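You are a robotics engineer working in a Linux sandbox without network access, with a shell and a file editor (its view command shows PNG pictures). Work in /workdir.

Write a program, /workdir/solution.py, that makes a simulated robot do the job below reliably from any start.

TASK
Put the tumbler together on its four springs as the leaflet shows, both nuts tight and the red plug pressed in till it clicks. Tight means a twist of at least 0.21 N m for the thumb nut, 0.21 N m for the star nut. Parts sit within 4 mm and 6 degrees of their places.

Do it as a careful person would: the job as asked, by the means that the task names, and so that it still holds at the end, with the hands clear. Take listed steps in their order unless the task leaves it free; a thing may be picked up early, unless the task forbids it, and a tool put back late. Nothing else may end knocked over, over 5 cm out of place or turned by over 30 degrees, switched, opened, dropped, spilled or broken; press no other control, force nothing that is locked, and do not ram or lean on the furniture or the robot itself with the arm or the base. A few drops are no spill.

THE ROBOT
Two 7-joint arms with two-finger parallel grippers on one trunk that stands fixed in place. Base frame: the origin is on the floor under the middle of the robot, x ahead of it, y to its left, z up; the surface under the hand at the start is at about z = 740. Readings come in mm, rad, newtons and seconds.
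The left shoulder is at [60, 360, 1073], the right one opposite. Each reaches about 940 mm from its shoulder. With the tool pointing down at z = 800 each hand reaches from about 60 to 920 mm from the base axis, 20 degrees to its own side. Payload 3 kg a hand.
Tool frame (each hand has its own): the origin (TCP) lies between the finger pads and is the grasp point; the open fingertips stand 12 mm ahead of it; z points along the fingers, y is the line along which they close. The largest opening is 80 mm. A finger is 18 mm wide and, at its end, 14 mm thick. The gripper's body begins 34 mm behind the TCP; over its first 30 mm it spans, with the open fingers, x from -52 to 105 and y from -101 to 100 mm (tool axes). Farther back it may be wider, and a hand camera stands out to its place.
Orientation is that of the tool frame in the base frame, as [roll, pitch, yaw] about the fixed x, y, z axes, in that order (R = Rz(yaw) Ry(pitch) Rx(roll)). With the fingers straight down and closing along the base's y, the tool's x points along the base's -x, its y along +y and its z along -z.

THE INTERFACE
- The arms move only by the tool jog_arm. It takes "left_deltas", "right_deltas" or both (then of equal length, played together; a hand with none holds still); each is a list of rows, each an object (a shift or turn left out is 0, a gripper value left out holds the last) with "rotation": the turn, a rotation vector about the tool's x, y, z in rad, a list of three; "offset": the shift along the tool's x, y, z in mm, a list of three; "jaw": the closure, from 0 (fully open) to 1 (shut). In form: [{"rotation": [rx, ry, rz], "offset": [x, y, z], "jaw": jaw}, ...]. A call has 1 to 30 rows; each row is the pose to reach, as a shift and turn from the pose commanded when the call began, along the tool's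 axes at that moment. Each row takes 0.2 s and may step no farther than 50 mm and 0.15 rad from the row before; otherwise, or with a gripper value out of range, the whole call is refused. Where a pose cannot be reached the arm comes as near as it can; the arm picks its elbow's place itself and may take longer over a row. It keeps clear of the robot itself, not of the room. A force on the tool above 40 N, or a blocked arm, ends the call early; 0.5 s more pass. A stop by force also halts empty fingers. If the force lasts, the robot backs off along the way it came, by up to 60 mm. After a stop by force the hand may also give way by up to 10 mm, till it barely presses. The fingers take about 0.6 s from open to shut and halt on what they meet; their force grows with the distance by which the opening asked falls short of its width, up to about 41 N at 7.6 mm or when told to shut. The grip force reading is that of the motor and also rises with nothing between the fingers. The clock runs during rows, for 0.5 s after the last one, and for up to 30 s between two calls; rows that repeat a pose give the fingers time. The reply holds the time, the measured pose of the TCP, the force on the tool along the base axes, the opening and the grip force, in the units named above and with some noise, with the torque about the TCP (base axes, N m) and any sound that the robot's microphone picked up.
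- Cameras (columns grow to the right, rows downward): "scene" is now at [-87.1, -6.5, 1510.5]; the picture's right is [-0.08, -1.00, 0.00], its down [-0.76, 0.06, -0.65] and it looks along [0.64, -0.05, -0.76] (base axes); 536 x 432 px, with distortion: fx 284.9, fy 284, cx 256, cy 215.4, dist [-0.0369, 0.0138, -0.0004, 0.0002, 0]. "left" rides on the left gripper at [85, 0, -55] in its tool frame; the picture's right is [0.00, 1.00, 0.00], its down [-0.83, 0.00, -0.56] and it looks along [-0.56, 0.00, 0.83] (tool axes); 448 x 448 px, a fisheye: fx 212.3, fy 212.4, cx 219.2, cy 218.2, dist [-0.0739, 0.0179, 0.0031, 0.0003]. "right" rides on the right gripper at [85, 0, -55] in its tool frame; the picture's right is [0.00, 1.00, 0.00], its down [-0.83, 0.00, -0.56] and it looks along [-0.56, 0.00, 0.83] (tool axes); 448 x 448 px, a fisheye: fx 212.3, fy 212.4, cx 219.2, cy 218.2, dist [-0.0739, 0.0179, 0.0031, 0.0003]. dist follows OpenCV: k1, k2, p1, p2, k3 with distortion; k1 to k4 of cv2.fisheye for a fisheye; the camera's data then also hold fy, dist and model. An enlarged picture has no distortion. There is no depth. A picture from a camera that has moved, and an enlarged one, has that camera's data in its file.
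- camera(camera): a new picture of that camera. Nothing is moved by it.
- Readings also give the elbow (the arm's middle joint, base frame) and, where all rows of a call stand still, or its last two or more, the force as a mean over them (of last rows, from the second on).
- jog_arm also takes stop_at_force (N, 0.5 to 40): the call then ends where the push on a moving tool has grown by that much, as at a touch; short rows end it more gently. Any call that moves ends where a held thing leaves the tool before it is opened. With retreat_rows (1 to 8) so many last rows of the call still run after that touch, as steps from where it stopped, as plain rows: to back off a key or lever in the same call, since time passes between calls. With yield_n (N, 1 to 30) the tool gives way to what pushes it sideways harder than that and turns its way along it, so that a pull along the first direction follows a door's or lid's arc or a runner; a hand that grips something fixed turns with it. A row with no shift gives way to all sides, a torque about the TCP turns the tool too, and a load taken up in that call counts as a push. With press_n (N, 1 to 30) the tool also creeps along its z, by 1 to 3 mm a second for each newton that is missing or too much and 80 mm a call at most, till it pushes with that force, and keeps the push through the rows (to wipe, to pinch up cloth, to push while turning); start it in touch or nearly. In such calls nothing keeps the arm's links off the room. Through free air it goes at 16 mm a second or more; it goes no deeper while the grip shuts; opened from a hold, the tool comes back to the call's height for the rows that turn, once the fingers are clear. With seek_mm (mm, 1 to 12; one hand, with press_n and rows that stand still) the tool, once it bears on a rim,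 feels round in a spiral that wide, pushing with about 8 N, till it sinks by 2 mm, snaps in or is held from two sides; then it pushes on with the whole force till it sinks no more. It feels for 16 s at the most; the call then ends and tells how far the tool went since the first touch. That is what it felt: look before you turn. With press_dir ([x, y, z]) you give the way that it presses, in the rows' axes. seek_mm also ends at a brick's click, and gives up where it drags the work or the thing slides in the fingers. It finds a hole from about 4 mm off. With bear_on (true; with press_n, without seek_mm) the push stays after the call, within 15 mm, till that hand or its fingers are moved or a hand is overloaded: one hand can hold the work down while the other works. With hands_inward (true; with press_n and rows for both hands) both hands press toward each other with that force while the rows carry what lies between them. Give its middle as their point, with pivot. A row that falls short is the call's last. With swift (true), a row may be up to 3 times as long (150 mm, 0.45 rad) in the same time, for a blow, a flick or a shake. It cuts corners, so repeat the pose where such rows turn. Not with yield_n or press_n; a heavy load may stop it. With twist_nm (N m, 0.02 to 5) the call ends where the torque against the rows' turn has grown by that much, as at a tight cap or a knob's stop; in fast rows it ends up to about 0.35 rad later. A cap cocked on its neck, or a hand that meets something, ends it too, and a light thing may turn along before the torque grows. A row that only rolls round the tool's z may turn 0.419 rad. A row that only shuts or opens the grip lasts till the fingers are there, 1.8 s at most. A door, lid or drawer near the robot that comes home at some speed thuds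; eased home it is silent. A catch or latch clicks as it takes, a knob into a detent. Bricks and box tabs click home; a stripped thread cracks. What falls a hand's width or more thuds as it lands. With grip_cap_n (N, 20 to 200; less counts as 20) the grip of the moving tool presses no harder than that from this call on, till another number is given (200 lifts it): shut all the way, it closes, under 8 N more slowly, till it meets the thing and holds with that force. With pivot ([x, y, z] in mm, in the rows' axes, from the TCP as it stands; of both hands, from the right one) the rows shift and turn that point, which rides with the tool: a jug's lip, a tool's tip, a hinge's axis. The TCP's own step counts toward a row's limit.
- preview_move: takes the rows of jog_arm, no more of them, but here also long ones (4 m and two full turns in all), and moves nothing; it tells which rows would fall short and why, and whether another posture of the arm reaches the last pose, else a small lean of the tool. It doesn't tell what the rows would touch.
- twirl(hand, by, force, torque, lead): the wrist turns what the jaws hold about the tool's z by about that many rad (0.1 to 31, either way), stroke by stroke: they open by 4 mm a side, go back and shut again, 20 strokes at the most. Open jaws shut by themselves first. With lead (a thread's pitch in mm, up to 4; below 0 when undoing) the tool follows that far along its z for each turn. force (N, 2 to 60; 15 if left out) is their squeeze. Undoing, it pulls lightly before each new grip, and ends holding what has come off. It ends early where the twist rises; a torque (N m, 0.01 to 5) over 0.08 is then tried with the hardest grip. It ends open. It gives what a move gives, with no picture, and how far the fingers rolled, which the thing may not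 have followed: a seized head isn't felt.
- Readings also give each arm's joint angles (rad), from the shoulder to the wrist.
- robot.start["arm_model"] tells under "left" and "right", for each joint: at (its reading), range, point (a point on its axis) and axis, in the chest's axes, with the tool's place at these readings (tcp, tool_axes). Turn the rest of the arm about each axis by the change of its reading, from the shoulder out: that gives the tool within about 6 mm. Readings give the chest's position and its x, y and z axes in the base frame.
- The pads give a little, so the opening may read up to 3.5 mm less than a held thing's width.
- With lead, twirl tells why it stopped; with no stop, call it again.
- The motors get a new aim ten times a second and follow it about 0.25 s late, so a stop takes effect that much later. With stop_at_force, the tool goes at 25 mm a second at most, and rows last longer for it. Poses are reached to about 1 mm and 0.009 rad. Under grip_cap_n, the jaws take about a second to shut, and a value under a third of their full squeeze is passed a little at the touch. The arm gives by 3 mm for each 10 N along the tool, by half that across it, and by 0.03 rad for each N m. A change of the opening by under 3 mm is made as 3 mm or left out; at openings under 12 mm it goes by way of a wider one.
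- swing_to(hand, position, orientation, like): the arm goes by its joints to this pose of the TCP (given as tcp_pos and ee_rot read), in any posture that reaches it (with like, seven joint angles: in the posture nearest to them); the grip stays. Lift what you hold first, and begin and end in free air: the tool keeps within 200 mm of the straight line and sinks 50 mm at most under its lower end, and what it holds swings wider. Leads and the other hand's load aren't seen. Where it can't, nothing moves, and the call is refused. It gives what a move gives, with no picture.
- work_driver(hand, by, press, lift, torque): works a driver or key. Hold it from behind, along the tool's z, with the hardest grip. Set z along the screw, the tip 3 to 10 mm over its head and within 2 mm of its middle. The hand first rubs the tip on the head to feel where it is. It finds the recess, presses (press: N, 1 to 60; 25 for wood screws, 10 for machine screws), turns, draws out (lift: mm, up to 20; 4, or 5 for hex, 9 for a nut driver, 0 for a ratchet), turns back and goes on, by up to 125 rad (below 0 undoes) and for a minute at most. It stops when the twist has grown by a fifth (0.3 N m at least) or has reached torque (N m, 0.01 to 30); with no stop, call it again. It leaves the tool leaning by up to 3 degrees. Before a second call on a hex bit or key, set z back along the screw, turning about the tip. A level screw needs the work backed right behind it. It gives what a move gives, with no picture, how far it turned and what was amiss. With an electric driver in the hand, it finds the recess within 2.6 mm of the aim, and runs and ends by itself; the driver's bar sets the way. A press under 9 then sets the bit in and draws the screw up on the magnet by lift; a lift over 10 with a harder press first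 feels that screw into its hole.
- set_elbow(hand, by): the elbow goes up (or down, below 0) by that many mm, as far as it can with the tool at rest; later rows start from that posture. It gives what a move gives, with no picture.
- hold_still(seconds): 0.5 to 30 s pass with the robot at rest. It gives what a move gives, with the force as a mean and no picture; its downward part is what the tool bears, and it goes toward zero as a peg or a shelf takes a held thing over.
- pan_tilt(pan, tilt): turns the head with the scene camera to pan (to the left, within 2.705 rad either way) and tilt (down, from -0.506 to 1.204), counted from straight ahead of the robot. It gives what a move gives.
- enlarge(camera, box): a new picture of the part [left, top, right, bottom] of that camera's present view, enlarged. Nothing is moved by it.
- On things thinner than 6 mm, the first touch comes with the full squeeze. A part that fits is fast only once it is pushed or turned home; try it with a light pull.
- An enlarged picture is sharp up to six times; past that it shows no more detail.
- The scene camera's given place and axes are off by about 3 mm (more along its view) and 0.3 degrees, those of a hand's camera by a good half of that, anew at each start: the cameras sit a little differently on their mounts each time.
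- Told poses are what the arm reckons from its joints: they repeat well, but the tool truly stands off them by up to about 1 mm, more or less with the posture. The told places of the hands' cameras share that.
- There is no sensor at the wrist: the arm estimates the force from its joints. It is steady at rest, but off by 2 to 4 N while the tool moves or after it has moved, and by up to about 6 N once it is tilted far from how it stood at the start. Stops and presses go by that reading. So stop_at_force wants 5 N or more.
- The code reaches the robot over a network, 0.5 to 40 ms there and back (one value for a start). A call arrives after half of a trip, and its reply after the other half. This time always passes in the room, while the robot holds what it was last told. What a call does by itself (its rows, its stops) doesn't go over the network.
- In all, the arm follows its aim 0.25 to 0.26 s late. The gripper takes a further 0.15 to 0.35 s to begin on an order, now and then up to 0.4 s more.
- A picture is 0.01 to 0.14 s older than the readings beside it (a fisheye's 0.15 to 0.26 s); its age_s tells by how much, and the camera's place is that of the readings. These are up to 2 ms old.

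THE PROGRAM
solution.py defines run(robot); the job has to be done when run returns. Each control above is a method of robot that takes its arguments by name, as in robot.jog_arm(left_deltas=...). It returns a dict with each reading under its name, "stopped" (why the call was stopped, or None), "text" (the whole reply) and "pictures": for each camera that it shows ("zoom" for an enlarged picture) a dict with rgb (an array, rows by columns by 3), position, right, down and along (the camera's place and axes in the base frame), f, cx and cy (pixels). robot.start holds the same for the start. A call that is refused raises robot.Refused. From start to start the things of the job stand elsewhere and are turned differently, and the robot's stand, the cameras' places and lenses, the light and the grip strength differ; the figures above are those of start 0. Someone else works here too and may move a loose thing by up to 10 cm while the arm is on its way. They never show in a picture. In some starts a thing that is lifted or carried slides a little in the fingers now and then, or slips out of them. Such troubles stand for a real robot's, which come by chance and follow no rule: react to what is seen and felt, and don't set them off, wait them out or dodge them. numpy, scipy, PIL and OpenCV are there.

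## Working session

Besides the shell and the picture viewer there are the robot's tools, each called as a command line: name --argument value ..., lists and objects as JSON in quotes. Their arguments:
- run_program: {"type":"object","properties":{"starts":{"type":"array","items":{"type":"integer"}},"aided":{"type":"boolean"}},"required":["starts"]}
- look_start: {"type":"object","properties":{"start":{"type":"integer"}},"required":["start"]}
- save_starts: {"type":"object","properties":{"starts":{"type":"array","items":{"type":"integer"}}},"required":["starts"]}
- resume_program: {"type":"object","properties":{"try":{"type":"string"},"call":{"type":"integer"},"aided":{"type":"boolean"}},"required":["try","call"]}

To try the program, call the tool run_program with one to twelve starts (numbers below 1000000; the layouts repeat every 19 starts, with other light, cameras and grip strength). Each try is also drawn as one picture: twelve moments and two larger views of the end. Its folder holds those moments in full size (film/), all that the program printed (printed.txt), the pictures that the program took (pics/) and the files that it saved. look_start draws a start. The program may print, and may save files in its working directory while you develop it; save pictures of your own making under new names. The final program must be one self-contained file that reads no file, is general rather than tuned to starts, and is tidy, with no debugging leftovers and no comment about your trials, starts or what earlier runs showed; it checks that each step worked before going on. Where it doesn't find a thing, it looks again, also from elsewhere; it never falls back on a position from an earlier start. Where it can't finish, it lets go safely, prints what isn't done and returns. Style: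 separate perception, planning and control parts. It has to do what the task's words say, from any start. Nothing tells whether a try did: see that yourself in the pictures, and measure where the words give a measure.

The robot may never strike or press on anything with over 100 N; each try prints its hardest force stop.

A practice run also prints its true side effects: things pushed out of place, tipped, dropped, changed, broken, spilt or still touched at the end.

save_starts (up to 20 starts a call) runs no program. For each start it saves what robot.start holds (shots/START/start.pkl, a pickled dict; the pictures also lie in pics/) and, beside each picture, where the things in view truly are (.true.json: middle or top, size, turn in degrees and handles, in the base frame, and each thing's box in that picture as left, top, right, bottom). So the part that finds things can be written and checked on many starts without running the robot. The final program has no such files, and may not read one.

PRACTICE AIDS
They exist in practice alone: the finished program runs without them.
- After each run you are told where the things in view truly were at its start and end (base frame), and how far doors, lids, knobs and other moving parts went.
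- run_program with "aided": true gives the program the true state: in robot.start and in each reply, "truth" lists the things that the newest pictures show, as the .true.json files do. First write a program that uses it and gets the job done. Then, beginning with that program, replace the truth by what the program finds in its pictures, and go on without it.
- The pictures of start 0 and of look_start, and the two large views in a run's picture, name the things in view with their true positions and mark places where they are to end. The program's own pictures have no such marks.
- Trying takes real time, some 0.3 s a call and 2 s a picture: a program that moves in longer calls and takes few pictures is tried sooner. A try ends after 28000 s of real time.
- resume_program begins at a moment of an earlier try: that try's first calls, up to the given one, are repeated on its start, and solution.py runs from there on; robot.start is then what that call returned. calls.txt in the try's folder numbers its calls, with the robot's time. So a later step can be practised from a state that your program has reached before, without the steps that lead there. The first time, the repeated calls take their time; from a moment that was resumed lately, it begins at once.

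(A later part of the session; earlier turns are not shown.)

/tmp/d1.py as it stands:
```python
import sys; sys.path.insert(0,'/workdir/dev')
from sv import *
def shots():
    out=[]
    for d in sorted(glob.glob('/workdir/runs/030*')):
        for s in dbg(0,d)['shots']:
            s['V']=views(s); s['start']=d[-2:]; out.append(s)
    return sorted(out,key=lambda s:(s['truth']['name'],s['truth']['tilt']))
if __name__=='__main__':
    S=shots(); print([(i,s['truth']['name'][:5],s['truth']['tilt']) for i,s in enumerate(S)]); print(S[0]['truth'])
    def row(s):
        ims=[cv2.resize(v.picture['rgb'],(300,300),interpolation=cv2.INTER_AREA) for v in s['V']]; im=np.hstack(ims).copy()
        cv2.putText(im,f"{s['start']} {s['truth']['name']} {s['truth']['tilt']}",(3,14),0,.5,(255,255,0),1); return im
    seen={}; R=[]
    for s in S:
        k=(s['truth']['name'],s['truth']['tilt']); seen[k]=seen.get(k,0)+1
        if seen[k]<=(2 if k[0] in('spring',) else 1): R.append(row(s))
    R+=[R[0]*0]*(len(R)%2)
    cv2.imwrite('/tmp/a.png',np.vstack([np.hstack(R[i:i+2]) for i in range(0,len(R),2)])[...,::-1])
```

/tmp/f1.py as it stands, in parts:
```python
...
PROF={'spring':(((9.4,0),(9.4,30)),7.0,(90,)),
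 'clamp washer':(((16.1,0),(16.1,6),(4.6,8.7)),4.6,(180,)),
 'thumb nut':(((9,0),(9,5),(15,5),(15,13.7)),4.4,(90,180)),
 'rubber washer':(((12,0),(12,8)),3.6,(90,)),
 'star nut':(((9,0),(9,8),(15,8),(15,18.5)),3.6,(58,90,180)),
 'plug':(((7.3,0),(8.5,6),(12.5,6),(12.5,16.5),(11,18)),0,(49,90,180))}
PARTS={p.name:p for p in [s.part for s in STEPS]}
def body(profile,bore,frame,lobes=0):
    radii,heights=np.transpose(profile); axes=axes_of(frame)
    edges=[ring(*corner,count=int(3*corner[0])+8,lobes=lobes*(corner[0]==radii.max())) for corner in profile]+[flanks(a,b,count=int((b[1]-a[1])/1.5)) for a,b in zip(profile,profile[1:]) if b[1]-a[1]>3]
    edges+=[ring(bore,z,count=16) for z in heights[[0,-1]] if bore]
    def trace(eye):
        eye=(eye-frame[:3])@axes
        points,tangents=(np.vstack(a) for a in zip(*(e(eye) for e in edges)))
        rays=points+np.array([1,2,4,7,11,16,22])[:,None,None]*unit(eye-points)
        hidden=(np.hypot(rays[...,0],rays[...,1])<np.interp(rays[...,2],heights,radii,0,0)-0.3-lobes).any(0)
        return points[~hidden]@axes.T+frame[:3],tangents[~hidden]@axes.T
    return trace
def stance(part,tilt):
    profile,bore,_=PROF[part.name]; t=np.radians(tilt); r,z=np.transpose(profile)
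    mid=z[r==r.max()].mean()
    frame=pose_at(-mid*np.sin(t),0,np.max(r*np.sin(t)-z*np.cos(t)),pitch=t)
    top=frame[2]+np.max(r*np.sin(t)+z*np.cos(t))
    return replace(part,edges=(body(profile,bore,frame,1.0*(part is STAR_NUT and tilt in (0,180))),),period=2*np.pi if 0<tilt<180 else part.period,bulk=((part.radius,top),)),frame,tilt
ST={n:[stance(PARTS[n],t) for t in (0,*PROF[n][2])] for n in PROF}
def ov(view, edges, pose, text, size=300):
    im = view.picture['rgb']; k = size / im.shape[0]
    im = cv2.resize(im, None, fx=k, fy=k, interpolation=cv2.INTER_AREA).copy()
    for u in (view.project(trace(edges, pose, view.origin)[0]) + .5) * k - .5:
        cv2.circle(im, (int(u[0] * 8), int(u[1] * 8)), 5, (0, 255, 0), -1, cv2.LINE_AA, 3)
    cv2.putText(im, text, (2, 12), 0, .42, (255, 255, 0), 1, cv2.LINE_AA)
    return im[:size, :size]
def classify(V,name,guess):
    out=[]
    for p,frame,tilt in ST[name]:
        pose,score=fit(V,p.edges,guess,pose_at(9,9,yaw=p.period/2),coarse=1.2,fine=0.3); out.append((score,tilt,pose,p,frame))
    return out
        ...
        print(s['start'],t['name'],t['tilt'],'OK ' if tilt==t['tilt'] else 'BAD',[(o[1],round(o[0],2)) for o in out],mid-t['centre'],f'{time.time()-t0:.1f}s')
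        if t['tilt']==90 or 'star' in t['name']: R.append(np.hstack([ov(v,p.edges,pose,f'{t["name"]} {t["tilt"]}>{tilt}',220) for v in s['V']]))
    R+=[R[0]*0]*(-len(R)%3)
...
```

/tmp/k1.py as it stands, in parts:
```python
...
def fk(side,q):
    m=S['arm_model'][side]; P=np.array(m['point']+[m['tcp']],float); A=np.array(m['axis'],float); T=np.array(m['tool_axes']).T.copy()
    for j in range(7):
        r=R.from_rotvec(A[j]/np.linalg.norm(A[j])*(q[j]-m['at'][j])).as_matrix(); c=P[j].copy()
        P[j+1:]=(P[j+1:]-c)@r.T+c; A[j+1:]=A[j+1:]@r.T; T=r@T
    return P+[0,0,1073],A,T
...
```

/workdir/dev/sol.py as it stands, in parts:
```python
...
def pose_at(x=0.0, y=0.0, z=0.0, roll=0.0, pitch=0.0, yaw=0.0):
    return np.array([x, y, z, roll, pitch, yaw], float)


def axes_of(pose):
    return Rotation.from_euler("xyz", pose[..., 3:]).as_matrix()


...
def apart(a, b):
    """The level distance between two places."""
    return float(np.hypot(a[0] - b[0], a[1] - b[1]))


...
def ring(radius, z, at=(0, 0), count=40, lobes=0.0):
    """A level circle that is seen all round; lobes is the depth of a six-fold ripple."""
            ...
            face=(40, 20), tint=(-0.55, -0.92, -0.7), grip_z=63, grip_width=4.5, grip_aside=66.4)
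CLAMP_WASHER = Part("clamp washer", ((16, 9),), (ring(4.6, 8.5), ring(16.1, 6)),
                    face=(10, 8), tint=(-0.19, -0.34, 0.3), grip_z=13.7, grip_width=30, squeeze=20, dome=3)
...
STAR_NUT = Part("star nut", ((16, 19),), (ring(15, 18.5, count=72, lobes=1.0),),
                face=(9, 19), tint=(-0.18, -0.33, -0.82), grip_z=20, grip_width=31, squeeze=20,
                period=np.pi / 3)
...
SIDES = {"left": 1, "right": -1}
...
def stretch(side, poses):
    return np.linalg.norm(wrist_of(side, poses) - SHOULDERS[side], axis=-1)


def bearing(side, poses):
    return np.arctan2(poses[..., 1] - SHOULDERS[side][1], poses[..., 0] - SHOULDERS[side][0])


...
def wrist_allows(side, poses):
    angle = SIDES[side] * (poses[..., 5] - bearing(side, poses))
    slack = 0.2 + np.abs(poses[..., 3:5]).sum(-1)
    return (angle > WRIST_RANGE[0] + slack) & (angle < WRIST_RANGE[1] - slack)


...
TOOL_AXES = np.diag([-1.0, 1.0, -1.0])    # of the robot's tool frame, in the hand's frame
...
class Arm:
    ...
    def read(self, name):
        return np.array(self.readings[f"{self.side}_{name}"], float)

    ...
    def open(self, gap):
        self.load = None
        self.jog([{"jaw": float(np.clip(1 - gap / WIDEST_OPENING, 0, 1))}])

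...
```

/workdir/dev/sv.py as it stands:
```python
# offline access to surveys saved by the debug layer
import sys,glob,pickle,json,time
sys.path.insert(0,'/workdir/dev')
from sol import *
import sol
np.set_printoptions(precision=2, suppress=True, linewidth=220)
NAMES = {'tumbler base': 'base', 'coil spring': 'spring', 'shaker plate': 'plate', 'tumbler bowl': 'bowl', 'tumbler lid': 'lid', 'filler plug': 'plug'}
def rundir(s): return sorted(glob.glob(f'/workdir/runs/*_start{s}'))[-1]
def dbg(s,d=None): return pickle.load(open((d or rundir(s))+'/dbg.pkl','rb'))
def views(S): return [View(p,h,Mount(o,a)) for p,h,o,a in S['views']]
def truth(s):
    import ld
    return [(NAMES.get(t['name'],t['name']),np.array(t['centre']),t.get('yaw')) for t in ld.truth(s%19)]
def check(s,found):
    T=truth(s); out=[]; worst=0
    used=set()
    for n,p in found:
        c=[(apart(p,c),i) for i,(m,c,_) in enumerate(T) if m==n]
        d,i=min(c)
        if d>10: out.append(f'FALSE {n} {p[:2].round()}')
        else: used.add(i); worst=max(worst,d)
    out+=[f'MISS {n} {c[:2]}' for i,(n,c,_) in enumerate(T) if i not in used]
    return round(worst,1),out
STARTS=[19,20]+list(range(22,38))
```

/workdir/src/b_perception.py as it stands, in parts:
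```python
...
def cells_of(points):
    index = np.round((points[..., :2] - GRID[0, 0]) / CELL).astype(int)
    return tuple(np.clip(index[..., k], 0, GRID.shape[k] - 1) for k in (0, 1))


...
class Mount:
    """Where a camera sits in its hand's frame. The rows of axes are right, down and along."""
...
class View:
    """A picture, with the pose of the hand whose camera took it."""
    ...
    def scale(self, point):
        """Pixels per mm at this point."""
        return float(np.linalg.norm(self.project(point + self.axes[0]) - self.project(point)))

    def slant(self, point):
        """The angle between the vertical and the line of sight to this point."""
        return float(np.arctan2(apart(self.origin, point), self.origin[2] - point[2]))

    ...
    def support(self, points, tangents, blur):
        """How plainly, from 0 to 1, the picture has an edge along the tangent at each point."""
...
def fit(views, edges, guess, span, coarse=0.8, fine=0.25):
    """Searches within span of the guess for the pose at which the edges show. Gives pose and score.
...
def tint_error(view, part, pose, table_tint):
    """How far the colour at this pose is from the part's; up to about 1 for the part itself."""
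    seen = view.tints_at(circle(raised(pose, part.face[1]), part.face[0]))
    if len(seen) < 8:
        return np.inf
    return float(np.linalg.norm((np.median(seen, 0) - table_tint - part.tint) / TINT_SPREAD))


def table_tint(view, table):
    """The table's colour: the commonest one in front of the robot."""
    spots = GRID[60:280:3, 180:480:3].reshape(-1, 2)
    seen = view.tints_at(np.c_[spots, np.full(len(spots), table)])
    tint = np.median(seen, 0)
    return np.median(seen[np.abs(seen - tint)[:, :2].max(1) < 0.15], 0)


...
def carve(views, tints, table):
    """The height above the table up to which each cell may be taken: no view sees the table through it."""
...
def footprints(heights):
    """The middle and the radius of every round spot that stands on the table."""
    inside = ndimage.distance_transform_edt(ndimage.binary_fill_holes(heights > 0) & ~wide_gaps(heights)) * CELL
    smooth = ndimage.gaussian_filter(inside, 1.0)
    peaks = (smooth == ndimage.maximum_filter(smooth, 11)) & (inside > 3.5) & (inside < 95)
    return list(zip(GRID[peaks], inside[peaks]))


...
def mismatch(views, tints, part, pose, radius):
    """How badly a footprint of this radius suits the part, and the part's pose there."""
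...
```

View /tmp/a.png

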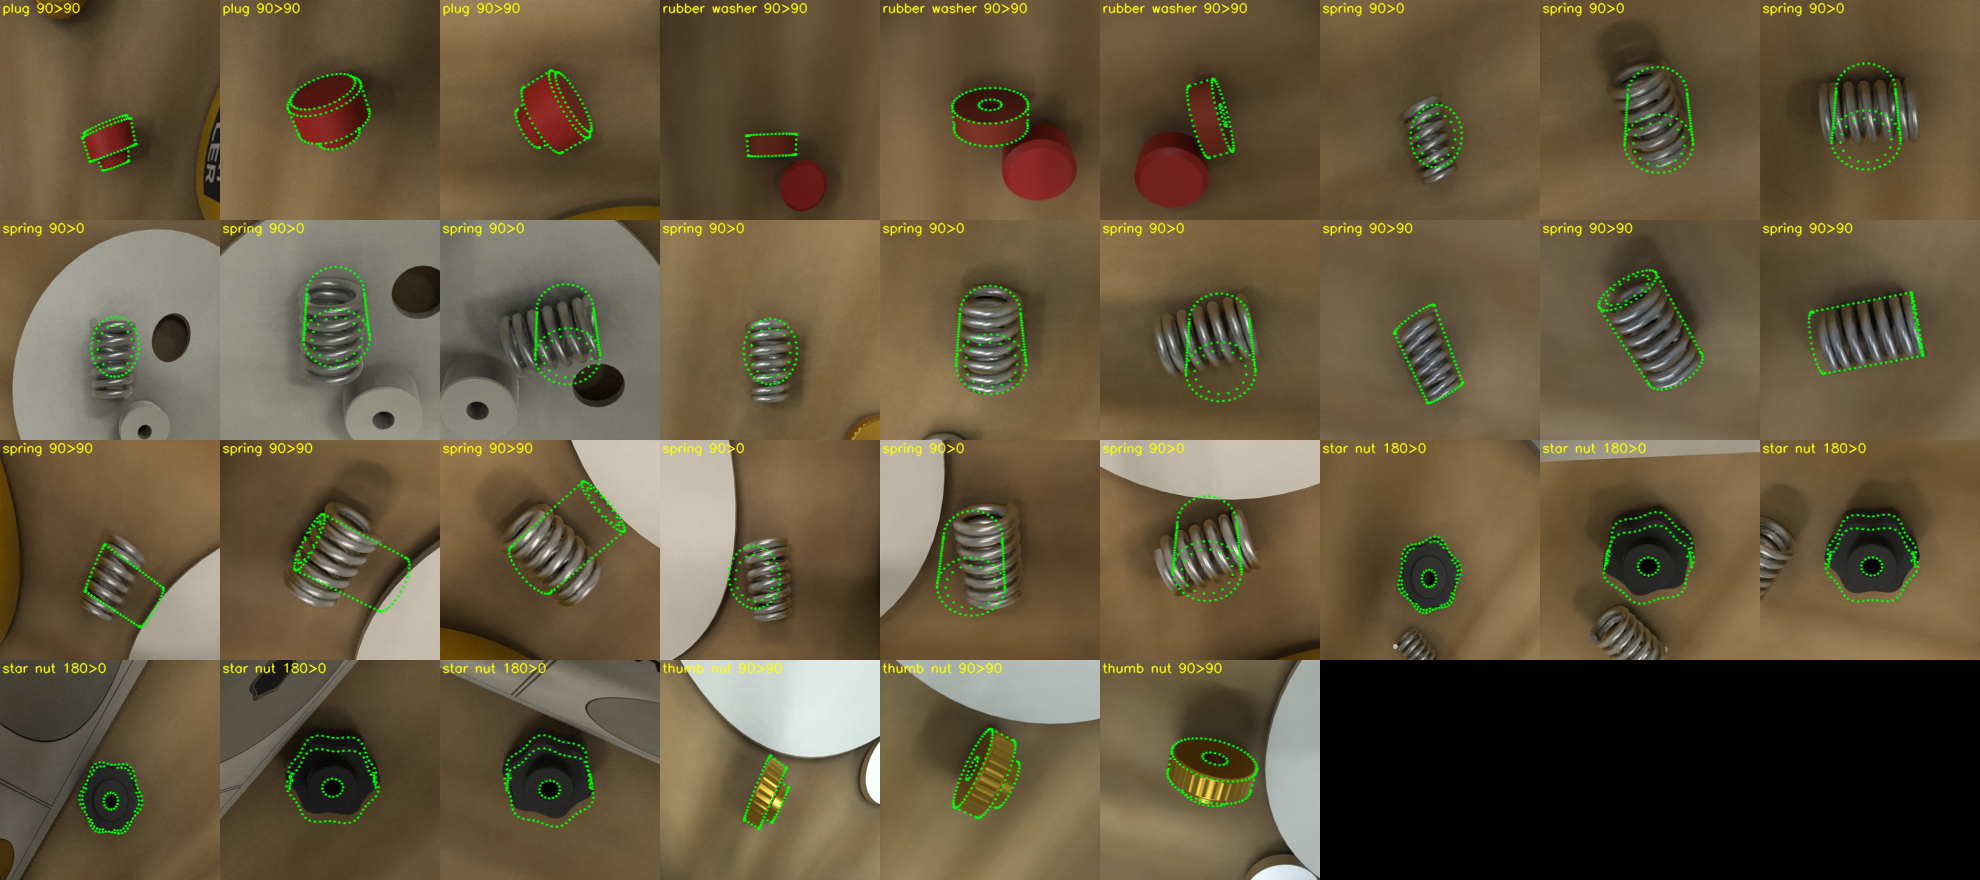

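```bash
cd /workdir; cat > /tmp/f2.py <<'EOF'
exec(open('/tmp/f1.py').read().split("if __name__=='__main__':\n    S=shots(); R=[]")[0])
S=[s for s in shots() if 'star' in s['truth']['name']]
s=S[0]; t=s['truth']; p=ST['star nut'][3][0]
pose,sc=fit(s['V'],p.edges,pose_at(*t['centre'][:2],s['table']),pose_at(3,3,yaw=.53),1.0,0.3)
ims=[]
for v in s['V']:
    v.picture=dict(v.picture,rgb=(255*(v.picture['rgb']/255)**0.5).astype(np.uint8)); ims.append(ov(v,p.edges,pose,'',900)[300:800,200:700] if v is s['V'][0] else ov(v,p.edges,pose,'',900)[220:720,200:700])
cv2.imwrite('/tmp/a.png',np.hstack(ims)[...,::-1]); print(s['V'][0].picture['rgb'].shape)
for s in S:
  pose,sc=fit(s['V'],p.edges,pose_at(*s['truth']['centre'][:2],s['table']),pose_at(3,3,yaw=.53),1.0,0.3)
  for lob,rs in ((1,np.arange(13.5,16,.25)),(1.3,np.arange(13.5,16,.25)),(0,np.arange(6,11,.25)),(0,np.arange(2.5,5.5,.25))):
    T=sorted([(round(np.mean([v.support(*trace((ring(r,z,count=72,lobes=lob),),pose,v.origin),0.3*v.scale(pose[:3])).mean() for v in s['V']]),2),r,z) for r in rs for z in np.arange(0,21,.5)])[::-1]
    print(lob,[tuple(map(float,x)) for x in T[:5]])
EOF
python /tmp/f2.py
```

```text
(448, 448, 3)
1 [(0.52, 15.0, 12.5), (0.51, 15.0, 13.0), (0.5, 15.75, 10.5), (0.5, 15.5, 11.0), (0.5, 15.25, 12.0)]
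1.3 [(0.51, 15.25, 12.0), (0.51, 15.0, 12.5), (0.5, 15.5, 11.5), (0.5, 15.5, 11.0), (0.5, 15.25, 11.5)]
0 [(0.36, 9.0, 19.0), (0.36, 9.0, 18.5), (0.34, 9.25, 19.0), (0.34, 9.0, 19.5), (0.34, 9.0, 18.0)]
0 [(0.58, 3.75, 18.5), (0.58, 3.75, 18.0), (0.58, 3.5, 18.0), (0.57, 3.5, 17.5), (0.56, 3.75, 19.0)]
1 [(0.51, 15.0, 12.5), (0.51, 15.0, 12.0), (0.51, 14.75, 12.5), (0.5, 14.75, 12.0), (0.49, 15.25, 12.0)]
1.3 [(0.5, 15.0, 12.5), (0.5, 15.0, 12.0), (0.5, 14.75, 12.5), (0.49, 15.25, 11.5), (0.49, 14.75, 12.0)]
0 [(0.34, 9.0, 18.5), (0.33, 9.25, 19.0), (0.33, 9.0, 19.0), (0.32, 9.25, 19.5), (0.32, 9.25, 18.5)]
0 [(0.57, 3.5, 17.5), (0.56, 3.75, 18.0), (0.56, 3.75, 17.5), (0.56, 3.5, 17.0), (0.55, 3.75, 18.5)]
```

View /tmp/a.png

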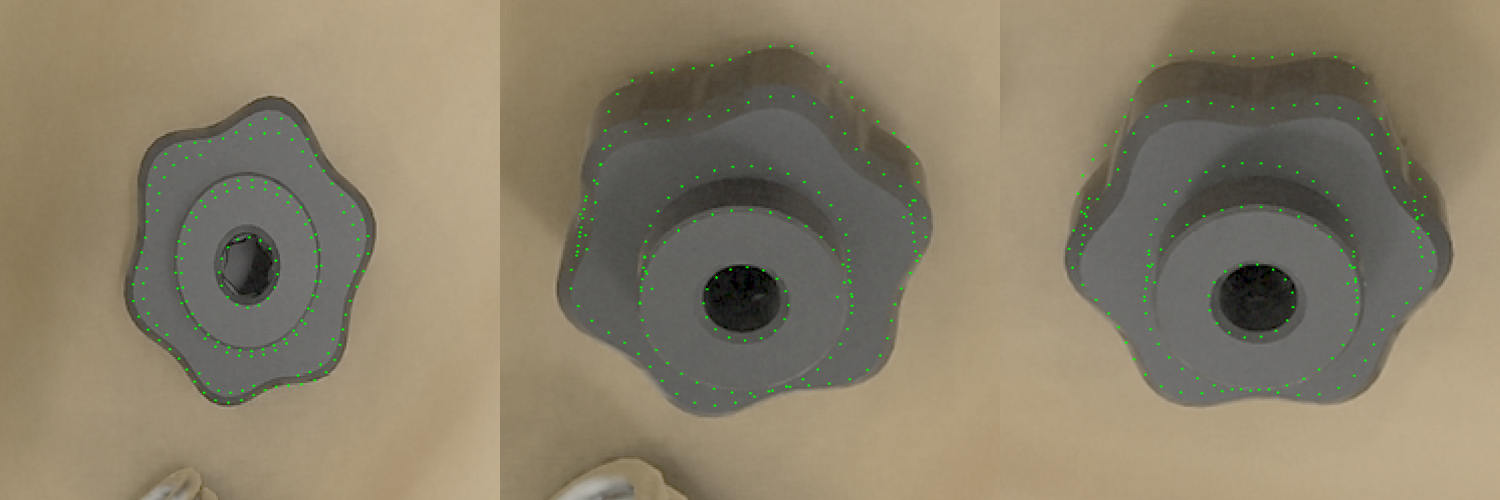

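```bash
cd /workdir; python - <<'EOF'
s=open('/tmp/f1.py').read()
i=s.index("PROF={"); j=s.index("PARTS=")
s=s[:i]+'''PROF={'spring':(tuple((9.0,z) for z in np.linspace(0.5,29.5,18)),0,(90,)),
 'clamp washer':(((4.6,0),(16.1,0),(16.1,6),(4.6,8.7)),0,(180,)),
 'thumb nut':(((4.4,0),(9,0),(9,5),(15,5),(15,13.7),(4.4,13.7)),0,(90,180)),
 'rubber washer':(((3.6,0),(12,0),(12,8),(3.6,8)),0,(90,)),
 'star nut':(((3.7,0),(9,0),(9,6),(15.6,7.3),(15.6,17.5)),0,(48,90,180)),
 'plug':(((7.3,0),(8.5,6),(12.5,6),(12.5,16.5),(11,18)),0,(49,90,180))}
'''+s[j:]
s=s.replace("1.0*(part is STAR_NUT","1.2*(part is STAR_NUT").replace("count=int(3*corner[0])+8,lobes","count=int(2.5*corner[0])+8,lobes")
s=s.replace("if t['tilt']==90 or 'star' in t['name']:","if 'spring' in t['name'] or 'star' in t['name']:")
s+='''
    print('upright')
    res={}
    for d in sorted(glob.glob('/workdir/runs/029*')):
        Rr=dbg(0,d)['recs']; done=set()
        for a,b in zip(Rr,Rr[1:]):
            if a['by'][0]=='inspect' and b['by'][0]=='pick' and a['name']==b['name'] and a['name'] not in done and getattr(sol,a['name']).name in PROF:
                done.add(a['name']); n=getattr(sol,a['name']).name
                V=[View(r['pic'],r['hand'],Mount(*r['mount'])) for r in (a,b)]
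                out=classify(V,n,a['pose']+pose_at(2,-3)); res.setdefault(n,[]).append(f"{out[0][0]:.2f}/{max(o[0] for o in out[1:]):.2f}")
    for n in res: print(n,*res[n])
'''
open('/tmp/f1.py','w').write(s)
EOF
python /tmp/f1.py | cut -c1-200
```

```text
42 clamp washer 180 OK  [(0, 0.54), (180, 0.79)] [ 0.33  0.05 -0.7 ] 0.1s
43 clamp washer 180 OK  [(0, 0.52), (180, 0.74)] [-0.1   0.01  0.7 ] 0.2s
48 clamp washer 180 OK  [(0, 0.53), (180, 0.78)] [ 0.51 -0.45  0.  ] 0.1s
53 clamp washer 180 OK  [(0, 0.54), (180, 0.77)] [-0.73  0.12 -0.3 ] 0.2s
39 plug 49 OK  [(0, 0.32), (49, 0.51), (90, 0.24), (180, 0.25)] [0.67 0.23 1.01] 1.8s
44 plug 49 OK  [(0, 0.34), (49, 0.5), (90, 0.21), (180, 0.22)] [ 0.2  -0.28  0.91] 1.8s
58 plug 49 OK  [(0, 0.34), (49, 0.51), (90, 0.24), (180, 0.26)] [ 0.59 -0.48  0.91] 1.9s
51 plug 90 OK  [(0, 0.31), (49, 0.28), (90, 0.48), (180, 0.24)] [0.41 0.09 0.  ] 1.8s
42 plug 180 OK  [(0, 0.4), (49, 0.32), (90, 0.25), (180, 0.61)] [-0.6   0.04  0.1 ] 1.9s
55 plug 180 OK  [(0, 0.37), (49, 0.32), (90, 0.2), (180, 0.51)] [ 0.6  -0.43  0.9 ] 1.9s
55 rubber washer 90 OK  [(0, 0.2), (90, 0.47)] [0.26 0.09 1.9 ] 0.7s
43 rubber washer 180 BAD [(0, 0.65), (90, 0.17)] [0.28 0.32 1.5 ] 0.7s
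42 spring 90 OK  [(0, 0.32), (90, 0.39)] [0.64 0.26 0.1 ] 1.9s
42 spring 90 OK  [(0, 0.27), (90, 0.34)] [-0.6   1.95 -8.9 ] 1.9s
43 spring 90 OK  [(0, 0.32), (90, 0.43)] [-0.31 -1.68  1.5 ] 1.8s
48 spring 90 OK  [(0, 0.29), (90, 0.43)] [ 0.86 -0.51  0.8 ] 1.9s
53 spring 90 OK  [(0, 0.32), (90, 0.41)] [-0.17 -0.06  0.5 ] 1.9s
53 spring 90 OK  [(0, 0.27), (90, 0.39)] [ 1.14 -0.28  0.5 ] 1.9s
39 star nut 180 OK  [(0, 0.37), (48, 0.28), (90, 0.19), (180, 0.39)] [ 0.31 -0.04 -0.4 ] 2.5s
42 star nut 180 OK  [(0, 0.35), (48, 0.22), (90, 0.19), (180, 0.4)] [-1.41 -0.06 -0.9 ] 2.4s
43 thumb nut 90 OK  [(0, 0.18), (90, 0.38), (180, 0.18)] [0.94 0.01 2.5 ] 1.1s
44 thumb nut 180 OK  [(0, 0.4), (90, 0.18), (180, 0.56)] [-0.21  0.32  0.2 ] 1.2s
48 thumb nut 180 OK  [(0, 0.39), (90, 0.17), (180, 0.57)] [ 0.29 -0.44  0.5 ] 1.1s
upright
spring 0.71/0.19 0.67/0.26 0.66/0.20 0.66/0.18 0.65/0.20 0.64/0.27 0.68/0.26 0.67/0.19 0.65/0.18 0.69/0.18 0.63/0.25 0.63/0.27
clamp washer 0.79/0.77 0.82/0.65 0.77/0.71 0.81/0.63 0.79/0.63 0.75/0.58 0.82/0.70 0.67/0.70 0.75/0.66 0.78/0.69
thumb nut 0.63/0.34 0.64/0.37 0.66/0.41 0.61/0.32 0.59/0.31 0.64/0.35 0.62/0.31 0.63/0.36 0.61/0.37 0.65/0.38
rubber washer 0.66/0.21 0.65/0.18 0.67/0.27 0.65/0.19 0.64/0.18 0.67/0.19 0.68/0.18 0.66/0.20 0.61/0.22 0.67/0.18 0.63/0.27
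star nut 0.42/0.37 0.44/0.35 0.41/0.35 0.45/0.33 0.50/0.37 0.42/0.28 0.44/0.32 0.46/0.35 0.47/0.34
plug 0.52/0.38 0.51/0.37 0.51/0.36 0.52/0.37 0.52/0.38 0.50/0.36 0.49/0.40 0.48/0.34 0.50/0.37
```

View /tmp/a.png

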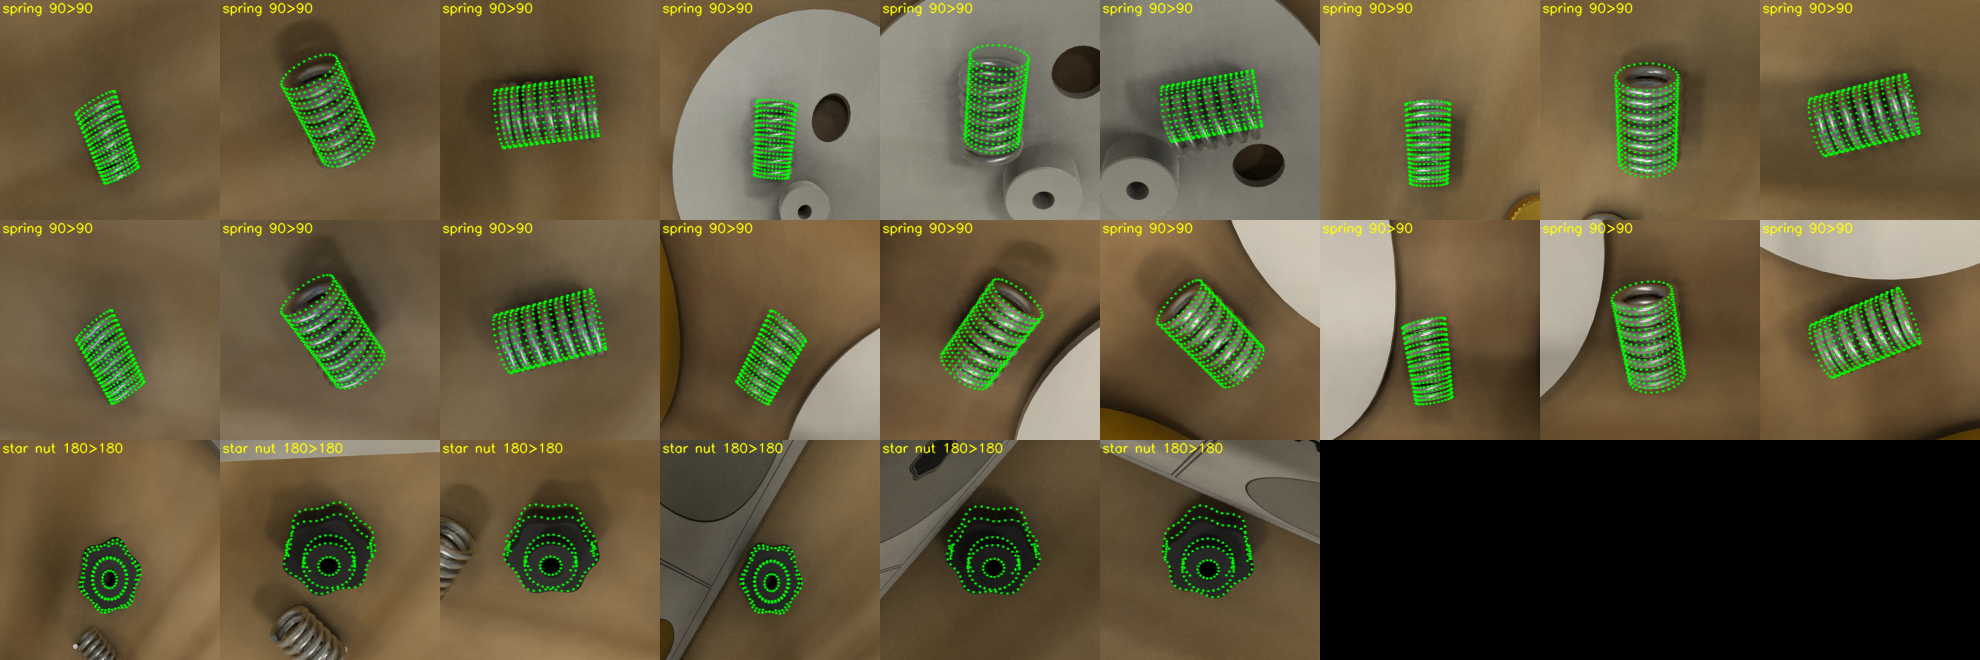

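```bash
cd /workdir; cat > /tmp/f3.py <<'EOF'
exec(open('/tmp/f1.py').read().split("if __name__=='__main__':\n    S=shots(); R=[]")[0])
cases=[]; rng=np.random.default_rng(0)
for s in shots():
    t=s['truth']
    if t['name'] in('star nut','clamp washer','spring','thumb nut'): cases.append((t['name'],t['tilt'],s['V'],pose_at(*(t['centre'][:2]+rng.normal(0,3,2)),s['table'])))
for d in sorted(glob.glob('/workdir/runs/029*')):
    Rr=dbg(0,d)['recs']; done=set()
    for a,b in zip(Rr,Rr[1:]):
        if a['by'][0]=='inspect' and b['by'][0]=='pick' and a['name']==b['name'] and a['name'] not in done and a['name'] in('STAR_NUT','CLAMP_WASHER'):
            done.add(a['name']); cases.append((getattr(sol,a['name']).name,0,[View(r['pic'],r['hand'],Mount(*r['mount'])) for r in (a,b)],a['pose']+pose_at(2,-3)))
res={}
for n,tilt,V,g in cases:
    out=classify(V,n,g); row=[]
    G=[View(dict(v.picture,rgb=np.log(v.picture['rgb']+15.)*0.9-np.log(v.picture['rgb']+15.).mean()*0.9+1),v.hand,v.mount) for v in V]
    for VV in (V,G):
      for blur in (0.3,0.15):
        sup=[np.concatenate([v.support(*trace(p.edges,pose,v.origin),blur*v.scale(pose[:3])) for v in VV]) for _,_,pose,p,_ in out]
        k=[o[1] for o in out].index(tilt)
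        for f in (lambda s:s.mean(),lambda s:(s-0.2).sum()):
            e=np.array([f(s) for s in sup]); row.append(np.delete(e,k).max()/e[k])
    res.setdefault((n,tilt),[]).append(row)
for k in sorted(res): print(k,'worst rival/true',np.max(res[k],0),'mean',np.mean(res[k],0))
EOF
python /tmp/f3.py | cut -c1-200
```

```text
('clamp washer', 0) worst rival/true [1.05 1.07 1.12 1.2  1.08 1.11 1.17 1.3 ] mean [0.85 0.8  0.81 0.73 0.85 0.8  0.81 0.74]
('clamp washer', 180) worst rival/true [0.68 0.56 0.62 0.45 0.69 0.57 0.62 0.46] mean [0.67 0.55 0.6  0.43 0.67 0.55 0.59 0.42]
('spring', 90) worst rival/true [0.8  0.47 0.8  0.37 0.81 0.46 0.81 0.34] mean [0.75 0.38 0.72 0.17 0.75 0.39 0.72 0.19]
('star nut', 0) worst rival/true [0.92 0.71 0.93 0.7  0.9  0.69 0.91 0.68] mean [0.77 0.56 0.77 0.46 0.76 0.56 0.76 0.49]
('star nut', 180) worst rival/true [0.92 0.43 0.91 0.38 0.85 0.38 0.83 0.33] mean [0.89 0.4  0.87 0.34 0.83 0.37 0.81 0.31]
('thumb nut', 90) worst rival/true [ 0.52  0.    0.48 -0.47  0.49  0.11  0.45 -0.14] mean [ 0.52  0.    0.48 -0.47  0.49  0.11  0.45 -0.14]
('thumb nut', 180) worst rival/true [0.7  0.35 0.63 0.24 0.69 0.36 0.63 0.27] mean [0.67 0.31 0.58 0.19 0.66 0.32 0.58 0.22]
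```

```bash
cd /workdir; cat > /tmp/f4.py <<'EOF'
exec(open('/tmp/f1.py').read().split("if __name__=='__main__':\n    S=shots(); R=[]")[0])
for d in sorted(glob.glob('/workdir/runs/030*')):
    D=dbg(0,d)
    if len(D['surveys'])<3: continue
    S=D['surveys'][-1]; V=views(S); T=[table_tint(v,S['table']) for v in V]; H=carve(V,T,S['table']); F=footprints(H)
    old=D['surveys'][1]['clutter']
    tilts={(s['truth']['name'],tuple(s['truth']['centre'])):s['truth']['tilt'] for s in D['shots']}
    print(d[-2:],len(F),'spots, new',sum(old[cells_of(c)]==0 for c,r in F))
    for n,c in D['drops']:
        tilt=tilts.get((n,tuple(c)))
        if not tilt: continue
        at,r=min(F,key=lambda f:apart(f[0],c)); part=PARTS[n]
        steep=sorted(zip(V,T),key=lambda s:s[0].slant(c))[:3]
        col=np.median([tint_error(v,replace(part,face=(5,10)),pose_at(*at,S['table']),t) for v,t in steep])
        got=[m for m,p in S['loose'] if apart(p,c)<10]
        print(f"   {n:14s}{tilt:4d} d={apart(at,c):.0f} r={r:.1f} up={mismatch(V,T,part,pose_at(*at,S['table']),r)[0]:.2f} col={col:.2f} old={old[cells_of(c)]} got={got}")
EOF
python /tmp/f4.py | cut -c1-200
```

```text
39 68 spots, new 4
   star nut       180 d=2 r=14.0 up=1.49 col=0.66 old=20.0 got=['star nut']
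   plug            49 d=3 r=12.0 up=0.34 col=0.61 old=22.0 got=['plug']
42 64 spots, new 8
   spring          90 d=8 r=6.0 up=2.12 col=0.11 old=20.0 got=[]
   spring          90 d=115 r=17.1 up=1.84 col=0.40 old=36.0 got=[]
   clamp washer   180 d=2 r=17.1 up=-0.36 col=0.15 old=20.0 got=['clamp washer']
   star nut       180 d=2 r=13.4 up=1.41 col=0.42 old=20.0 got=['star nut']
   plug           180 d=3 r=16.0 up=1.38 col=0.73 old=20.0 got=['plug']
43 107 spots, new 5
   spring          90 d=4 r=7.2 up=1.84 col=0.16 old=20.0 got=[]
   clamp washer   180 d=2 r=17.9 up=-0.68 col=0.18 old=20.0 got=['clamp washer']
   thumb nut       90 d=3 r=10.0 up=1.41 col=0.65 old=28.0 got=[]
   rubber washer  180 d=1 r=14.1 up=0.17 col=0.19 old=20.0 got=['rubber washer']
44 69 spots, new 6
   thumb nut      180 d=0 r=14.1 up=0.52 col=0.73 old=20.0 got=['thumb nut']
   plug            49 d=3 r=13.4 up=0.61 col=0.81 old=22.0 got=['plug']
46 76 spots, new 8
48 127 spots, new 11
   spring          90 d=4 r=8.5 up=1.55 col=0.21 old=20.0 got=[]
   clamp washer   180 d=8 r=17.9 up=0.10 col=0.40 old=20.0 got=['clamp washer']
   thumb nut      180 d=3 r=15.2 up=1.43 col=0.59 old=20.0 got=['thumb nut']
51 82 spots, new 6
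   plug            90 d=3 r=12.6 up=0.46 col=0.54 old=26.0 got=['plug']
53 56 spots, new 6
   spring          90 d=7 r=8.0 up=1.75 col=0.21 old=20.0 got=['spring']
   spring          90 d=5 r=8.0 up=1.75 col=0.21 old=20.0 got=['spring']
   clamp washer   180 d=3 r=16.1 up=-0.07 col=0.33 old=20.0 got=['clamp washer']
55 75 spots, new 3
   rubber washer   90 d=13 r=14.4 up=0.56 col=0.15 old=22.0 got=[]
   plug           180 d=0 r=15.2 up=1.22 col=0.23 old=20.0 got=['plug']
58 65 spots, new 5
   plug            49 d=3 r=14.6 up=0.36 col=0.49 old=22.0 got=['plug']
```

```bash
cd /workdir; cat > /tmp/k3.py <<'EOF'
exec(open('/tmp/k1.py').read().split("if __name__")[0])
m=S['arm_model']['left']; lo,hi=np.array(m['range']).T; print(np.array(m['range']).T)
def ik(side,pose,q0=None):
    Rm=axes_of(pose)@TOOL_AXES
    def e(q):
        P,A,T=fk(side,q); return np.r_[P[-1]-pose[:3],200*R.from_matrix(T.T@Rm).as_rotvec(),3*q[2]]
    b=bearing(side,pose); q0=np.clip([-SIDES[side]*b,.6,0,1.4,0,1.1,SIDES[side]*(pose[5]-b)] if q0 is None else q0,lo+.01,hi-.01)
    r=optimize.least_squares(e,q0,bounds=(lo,hi)); return r.x,np.linalg.norm(r.fun[:6])
if __name__=='__main__':
  for pitch in (48,-28):
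    for x,y in ((400,300),(520,100),(650,200),(750,100)):
        row=[]
        for rel in np.radians(np.arange(-150,70,30)):
            p=pose_at(x,y,757,pitch=np.radians(pitch)); p[5]=bearing('left',p)+rel
            q,e=ik('left',p); row.append(f"{'w' if not wrist_allows('left',p) else 's' if stretch('left',p)>714 else ' '}{e:3.0f}({q[4]:4.1f},{q[5]:4.1f},{q[6]:4.1f})")
        print(pitch,x,y,*row)
  for sign,hs,ts in ((1,'left','right'),):
    for side,p in ((hs,pose_at(520,0,1100,roll=-sign*np.radians(105))),(ts,pose_at(520,0,1100,pitch=np.radians(-75),yaw=sign*np.pi/2)),(ts,pose_at(520,0,1100,pitch=np.radians(-75),yaw=-sign*np.pi/2))):
        q,e=ik(side,p); print(side,p,'up',axes_of(p)[:,2],q,round(e,1))
EOF
python /tmp/k3.py | cut -c1-220
```

```text
[[-2.86 -1.73 -2.86  0.1  -2.86 -0.58 -3.65]
 [ 2.86  1.73  2.86  3.04  2.86  3.12  2.08]]
48 400 300 w  0(-2.4, 0.8,-0.0)    0(-1.8, 0.8,-0.1)    0(-1.2, 0.9,-0.2)    0(-0.7, 1.0,-0.2)    0(-0.3, 1.1,-0.1)    0(-0.0, 1.2, 0.0)    0( 0.3, 1.1, 0.1) w  0( 0.7, 1.0, 0.2)
48 520 100 w  1( 0.1,-0.6,-2.0)    0(-1.6, 0.8,-0.5)    0(-1.1, 1.0,-0.5)    0(-0.6, 1.3,-0.4)    0(-0.3, 1.5,-0.3)    0(-0.0, 1.6, 0.0)    0( 0.3, 1.5, 0.3) w  0( 0.6, 1.3, 0.4)
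48 650 200 w  0(-2.2, 0.5,-0.5)    0(-1.5, 0.8,-0.6)    0(-1.0, 1.1,-0.7)    0(-0.6, 1.4,-0.6)    0(-0.3, 1.7,-0.3) s  0( 0.0, 1.9, 0.0)    0( 0.3, 1.7, 0.3) w  0( 0.6, 1.4, 0.6)
48 750 100 w  0(-1.9, 0.4,-0.9)    0(-1.3, 0.8,-1.0)    0(-0.9, 1.3,-0.9) s 28(-0.1, 1.6,-0.9) s 66(-0.0, 1.7,-0.5) s 81( 0.0, 1.8,-0.0) s 66( 0.0, 1.7, 0.5) w 28( 0.1, 1.6, 0.9)
-28 400 300    0( 0.3, 0.7,-3.0)    0( 0.7, 0.6,-2.9)    0( 1.2, 0.5,-2.8)    0( 1.8, 0.4,-2.8)    0( 2.4, 0.4,-2.9)   32(-0.0,-0.6, 0.0)   10( 0.0,-0.6, 1.0)    0( 1.3,-0.5, 0.3)
-28 520 100    0( 0.3, 1.0,-2.9)    0( 0.5, 0.9,-2.6)    0( 0.9, 0.7,-2.4)    0( 1.3, 0.4,-2.3)    0(-1.1,-0.4, 0.3)    0(-0.0,-0.4, 0.0)    0( 1.1,-0.4,-0.3)    0(-0.9, 0.2, 2.1)
-28 650 200    0( 0.2, 1.2,-2.8)    0( 0.5, 1.0,-2.5)    0( 0.8, 0.8,-2.3)    0( 1.1, 0.5,-2.1)    0( 1.5, 0.2,-1.9)    0(-0.0,-0.3, 0.0)    0(-1.5, 0.2, 1.9)    0(-1.1, 0.5, 2.1)
-28 750 100 s 20( 0.0, 1.6,-2.7) s  0( 0.4, 1.4,-2.3)    0( 0.6, 1.0,-2.0)    0( 0.8, 0.6,-1.7)    0( 0.9, 0.3,-1.3)    0( 0.0, 0.0,-0.0)    0(-0.9, 0.3, 1.3)    0(-0.8, 0.6, 1.7)
left [ 520.      0.   1100.     -1.83    0.      0.  ] up [ 0.    0.97 -0.26] [ 0.33  0.17  0.    2.32  1.99  1.58 -0.96] 0.0
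right [ 520.      0.   1100.      0.     -1.31    1.57] up [-0.   -0.97  0.26] [ 0.42 -0.01  0.    2.28  1.63  1.08 -2.23] 0.0
right [ 520.      0.   1100.      0.     -1.31   -1.57] up [-0.    0.97  0.26] [ 1.36  0.88 -0.71  1.13 -0.52  2.13  2.08] 0.1
```

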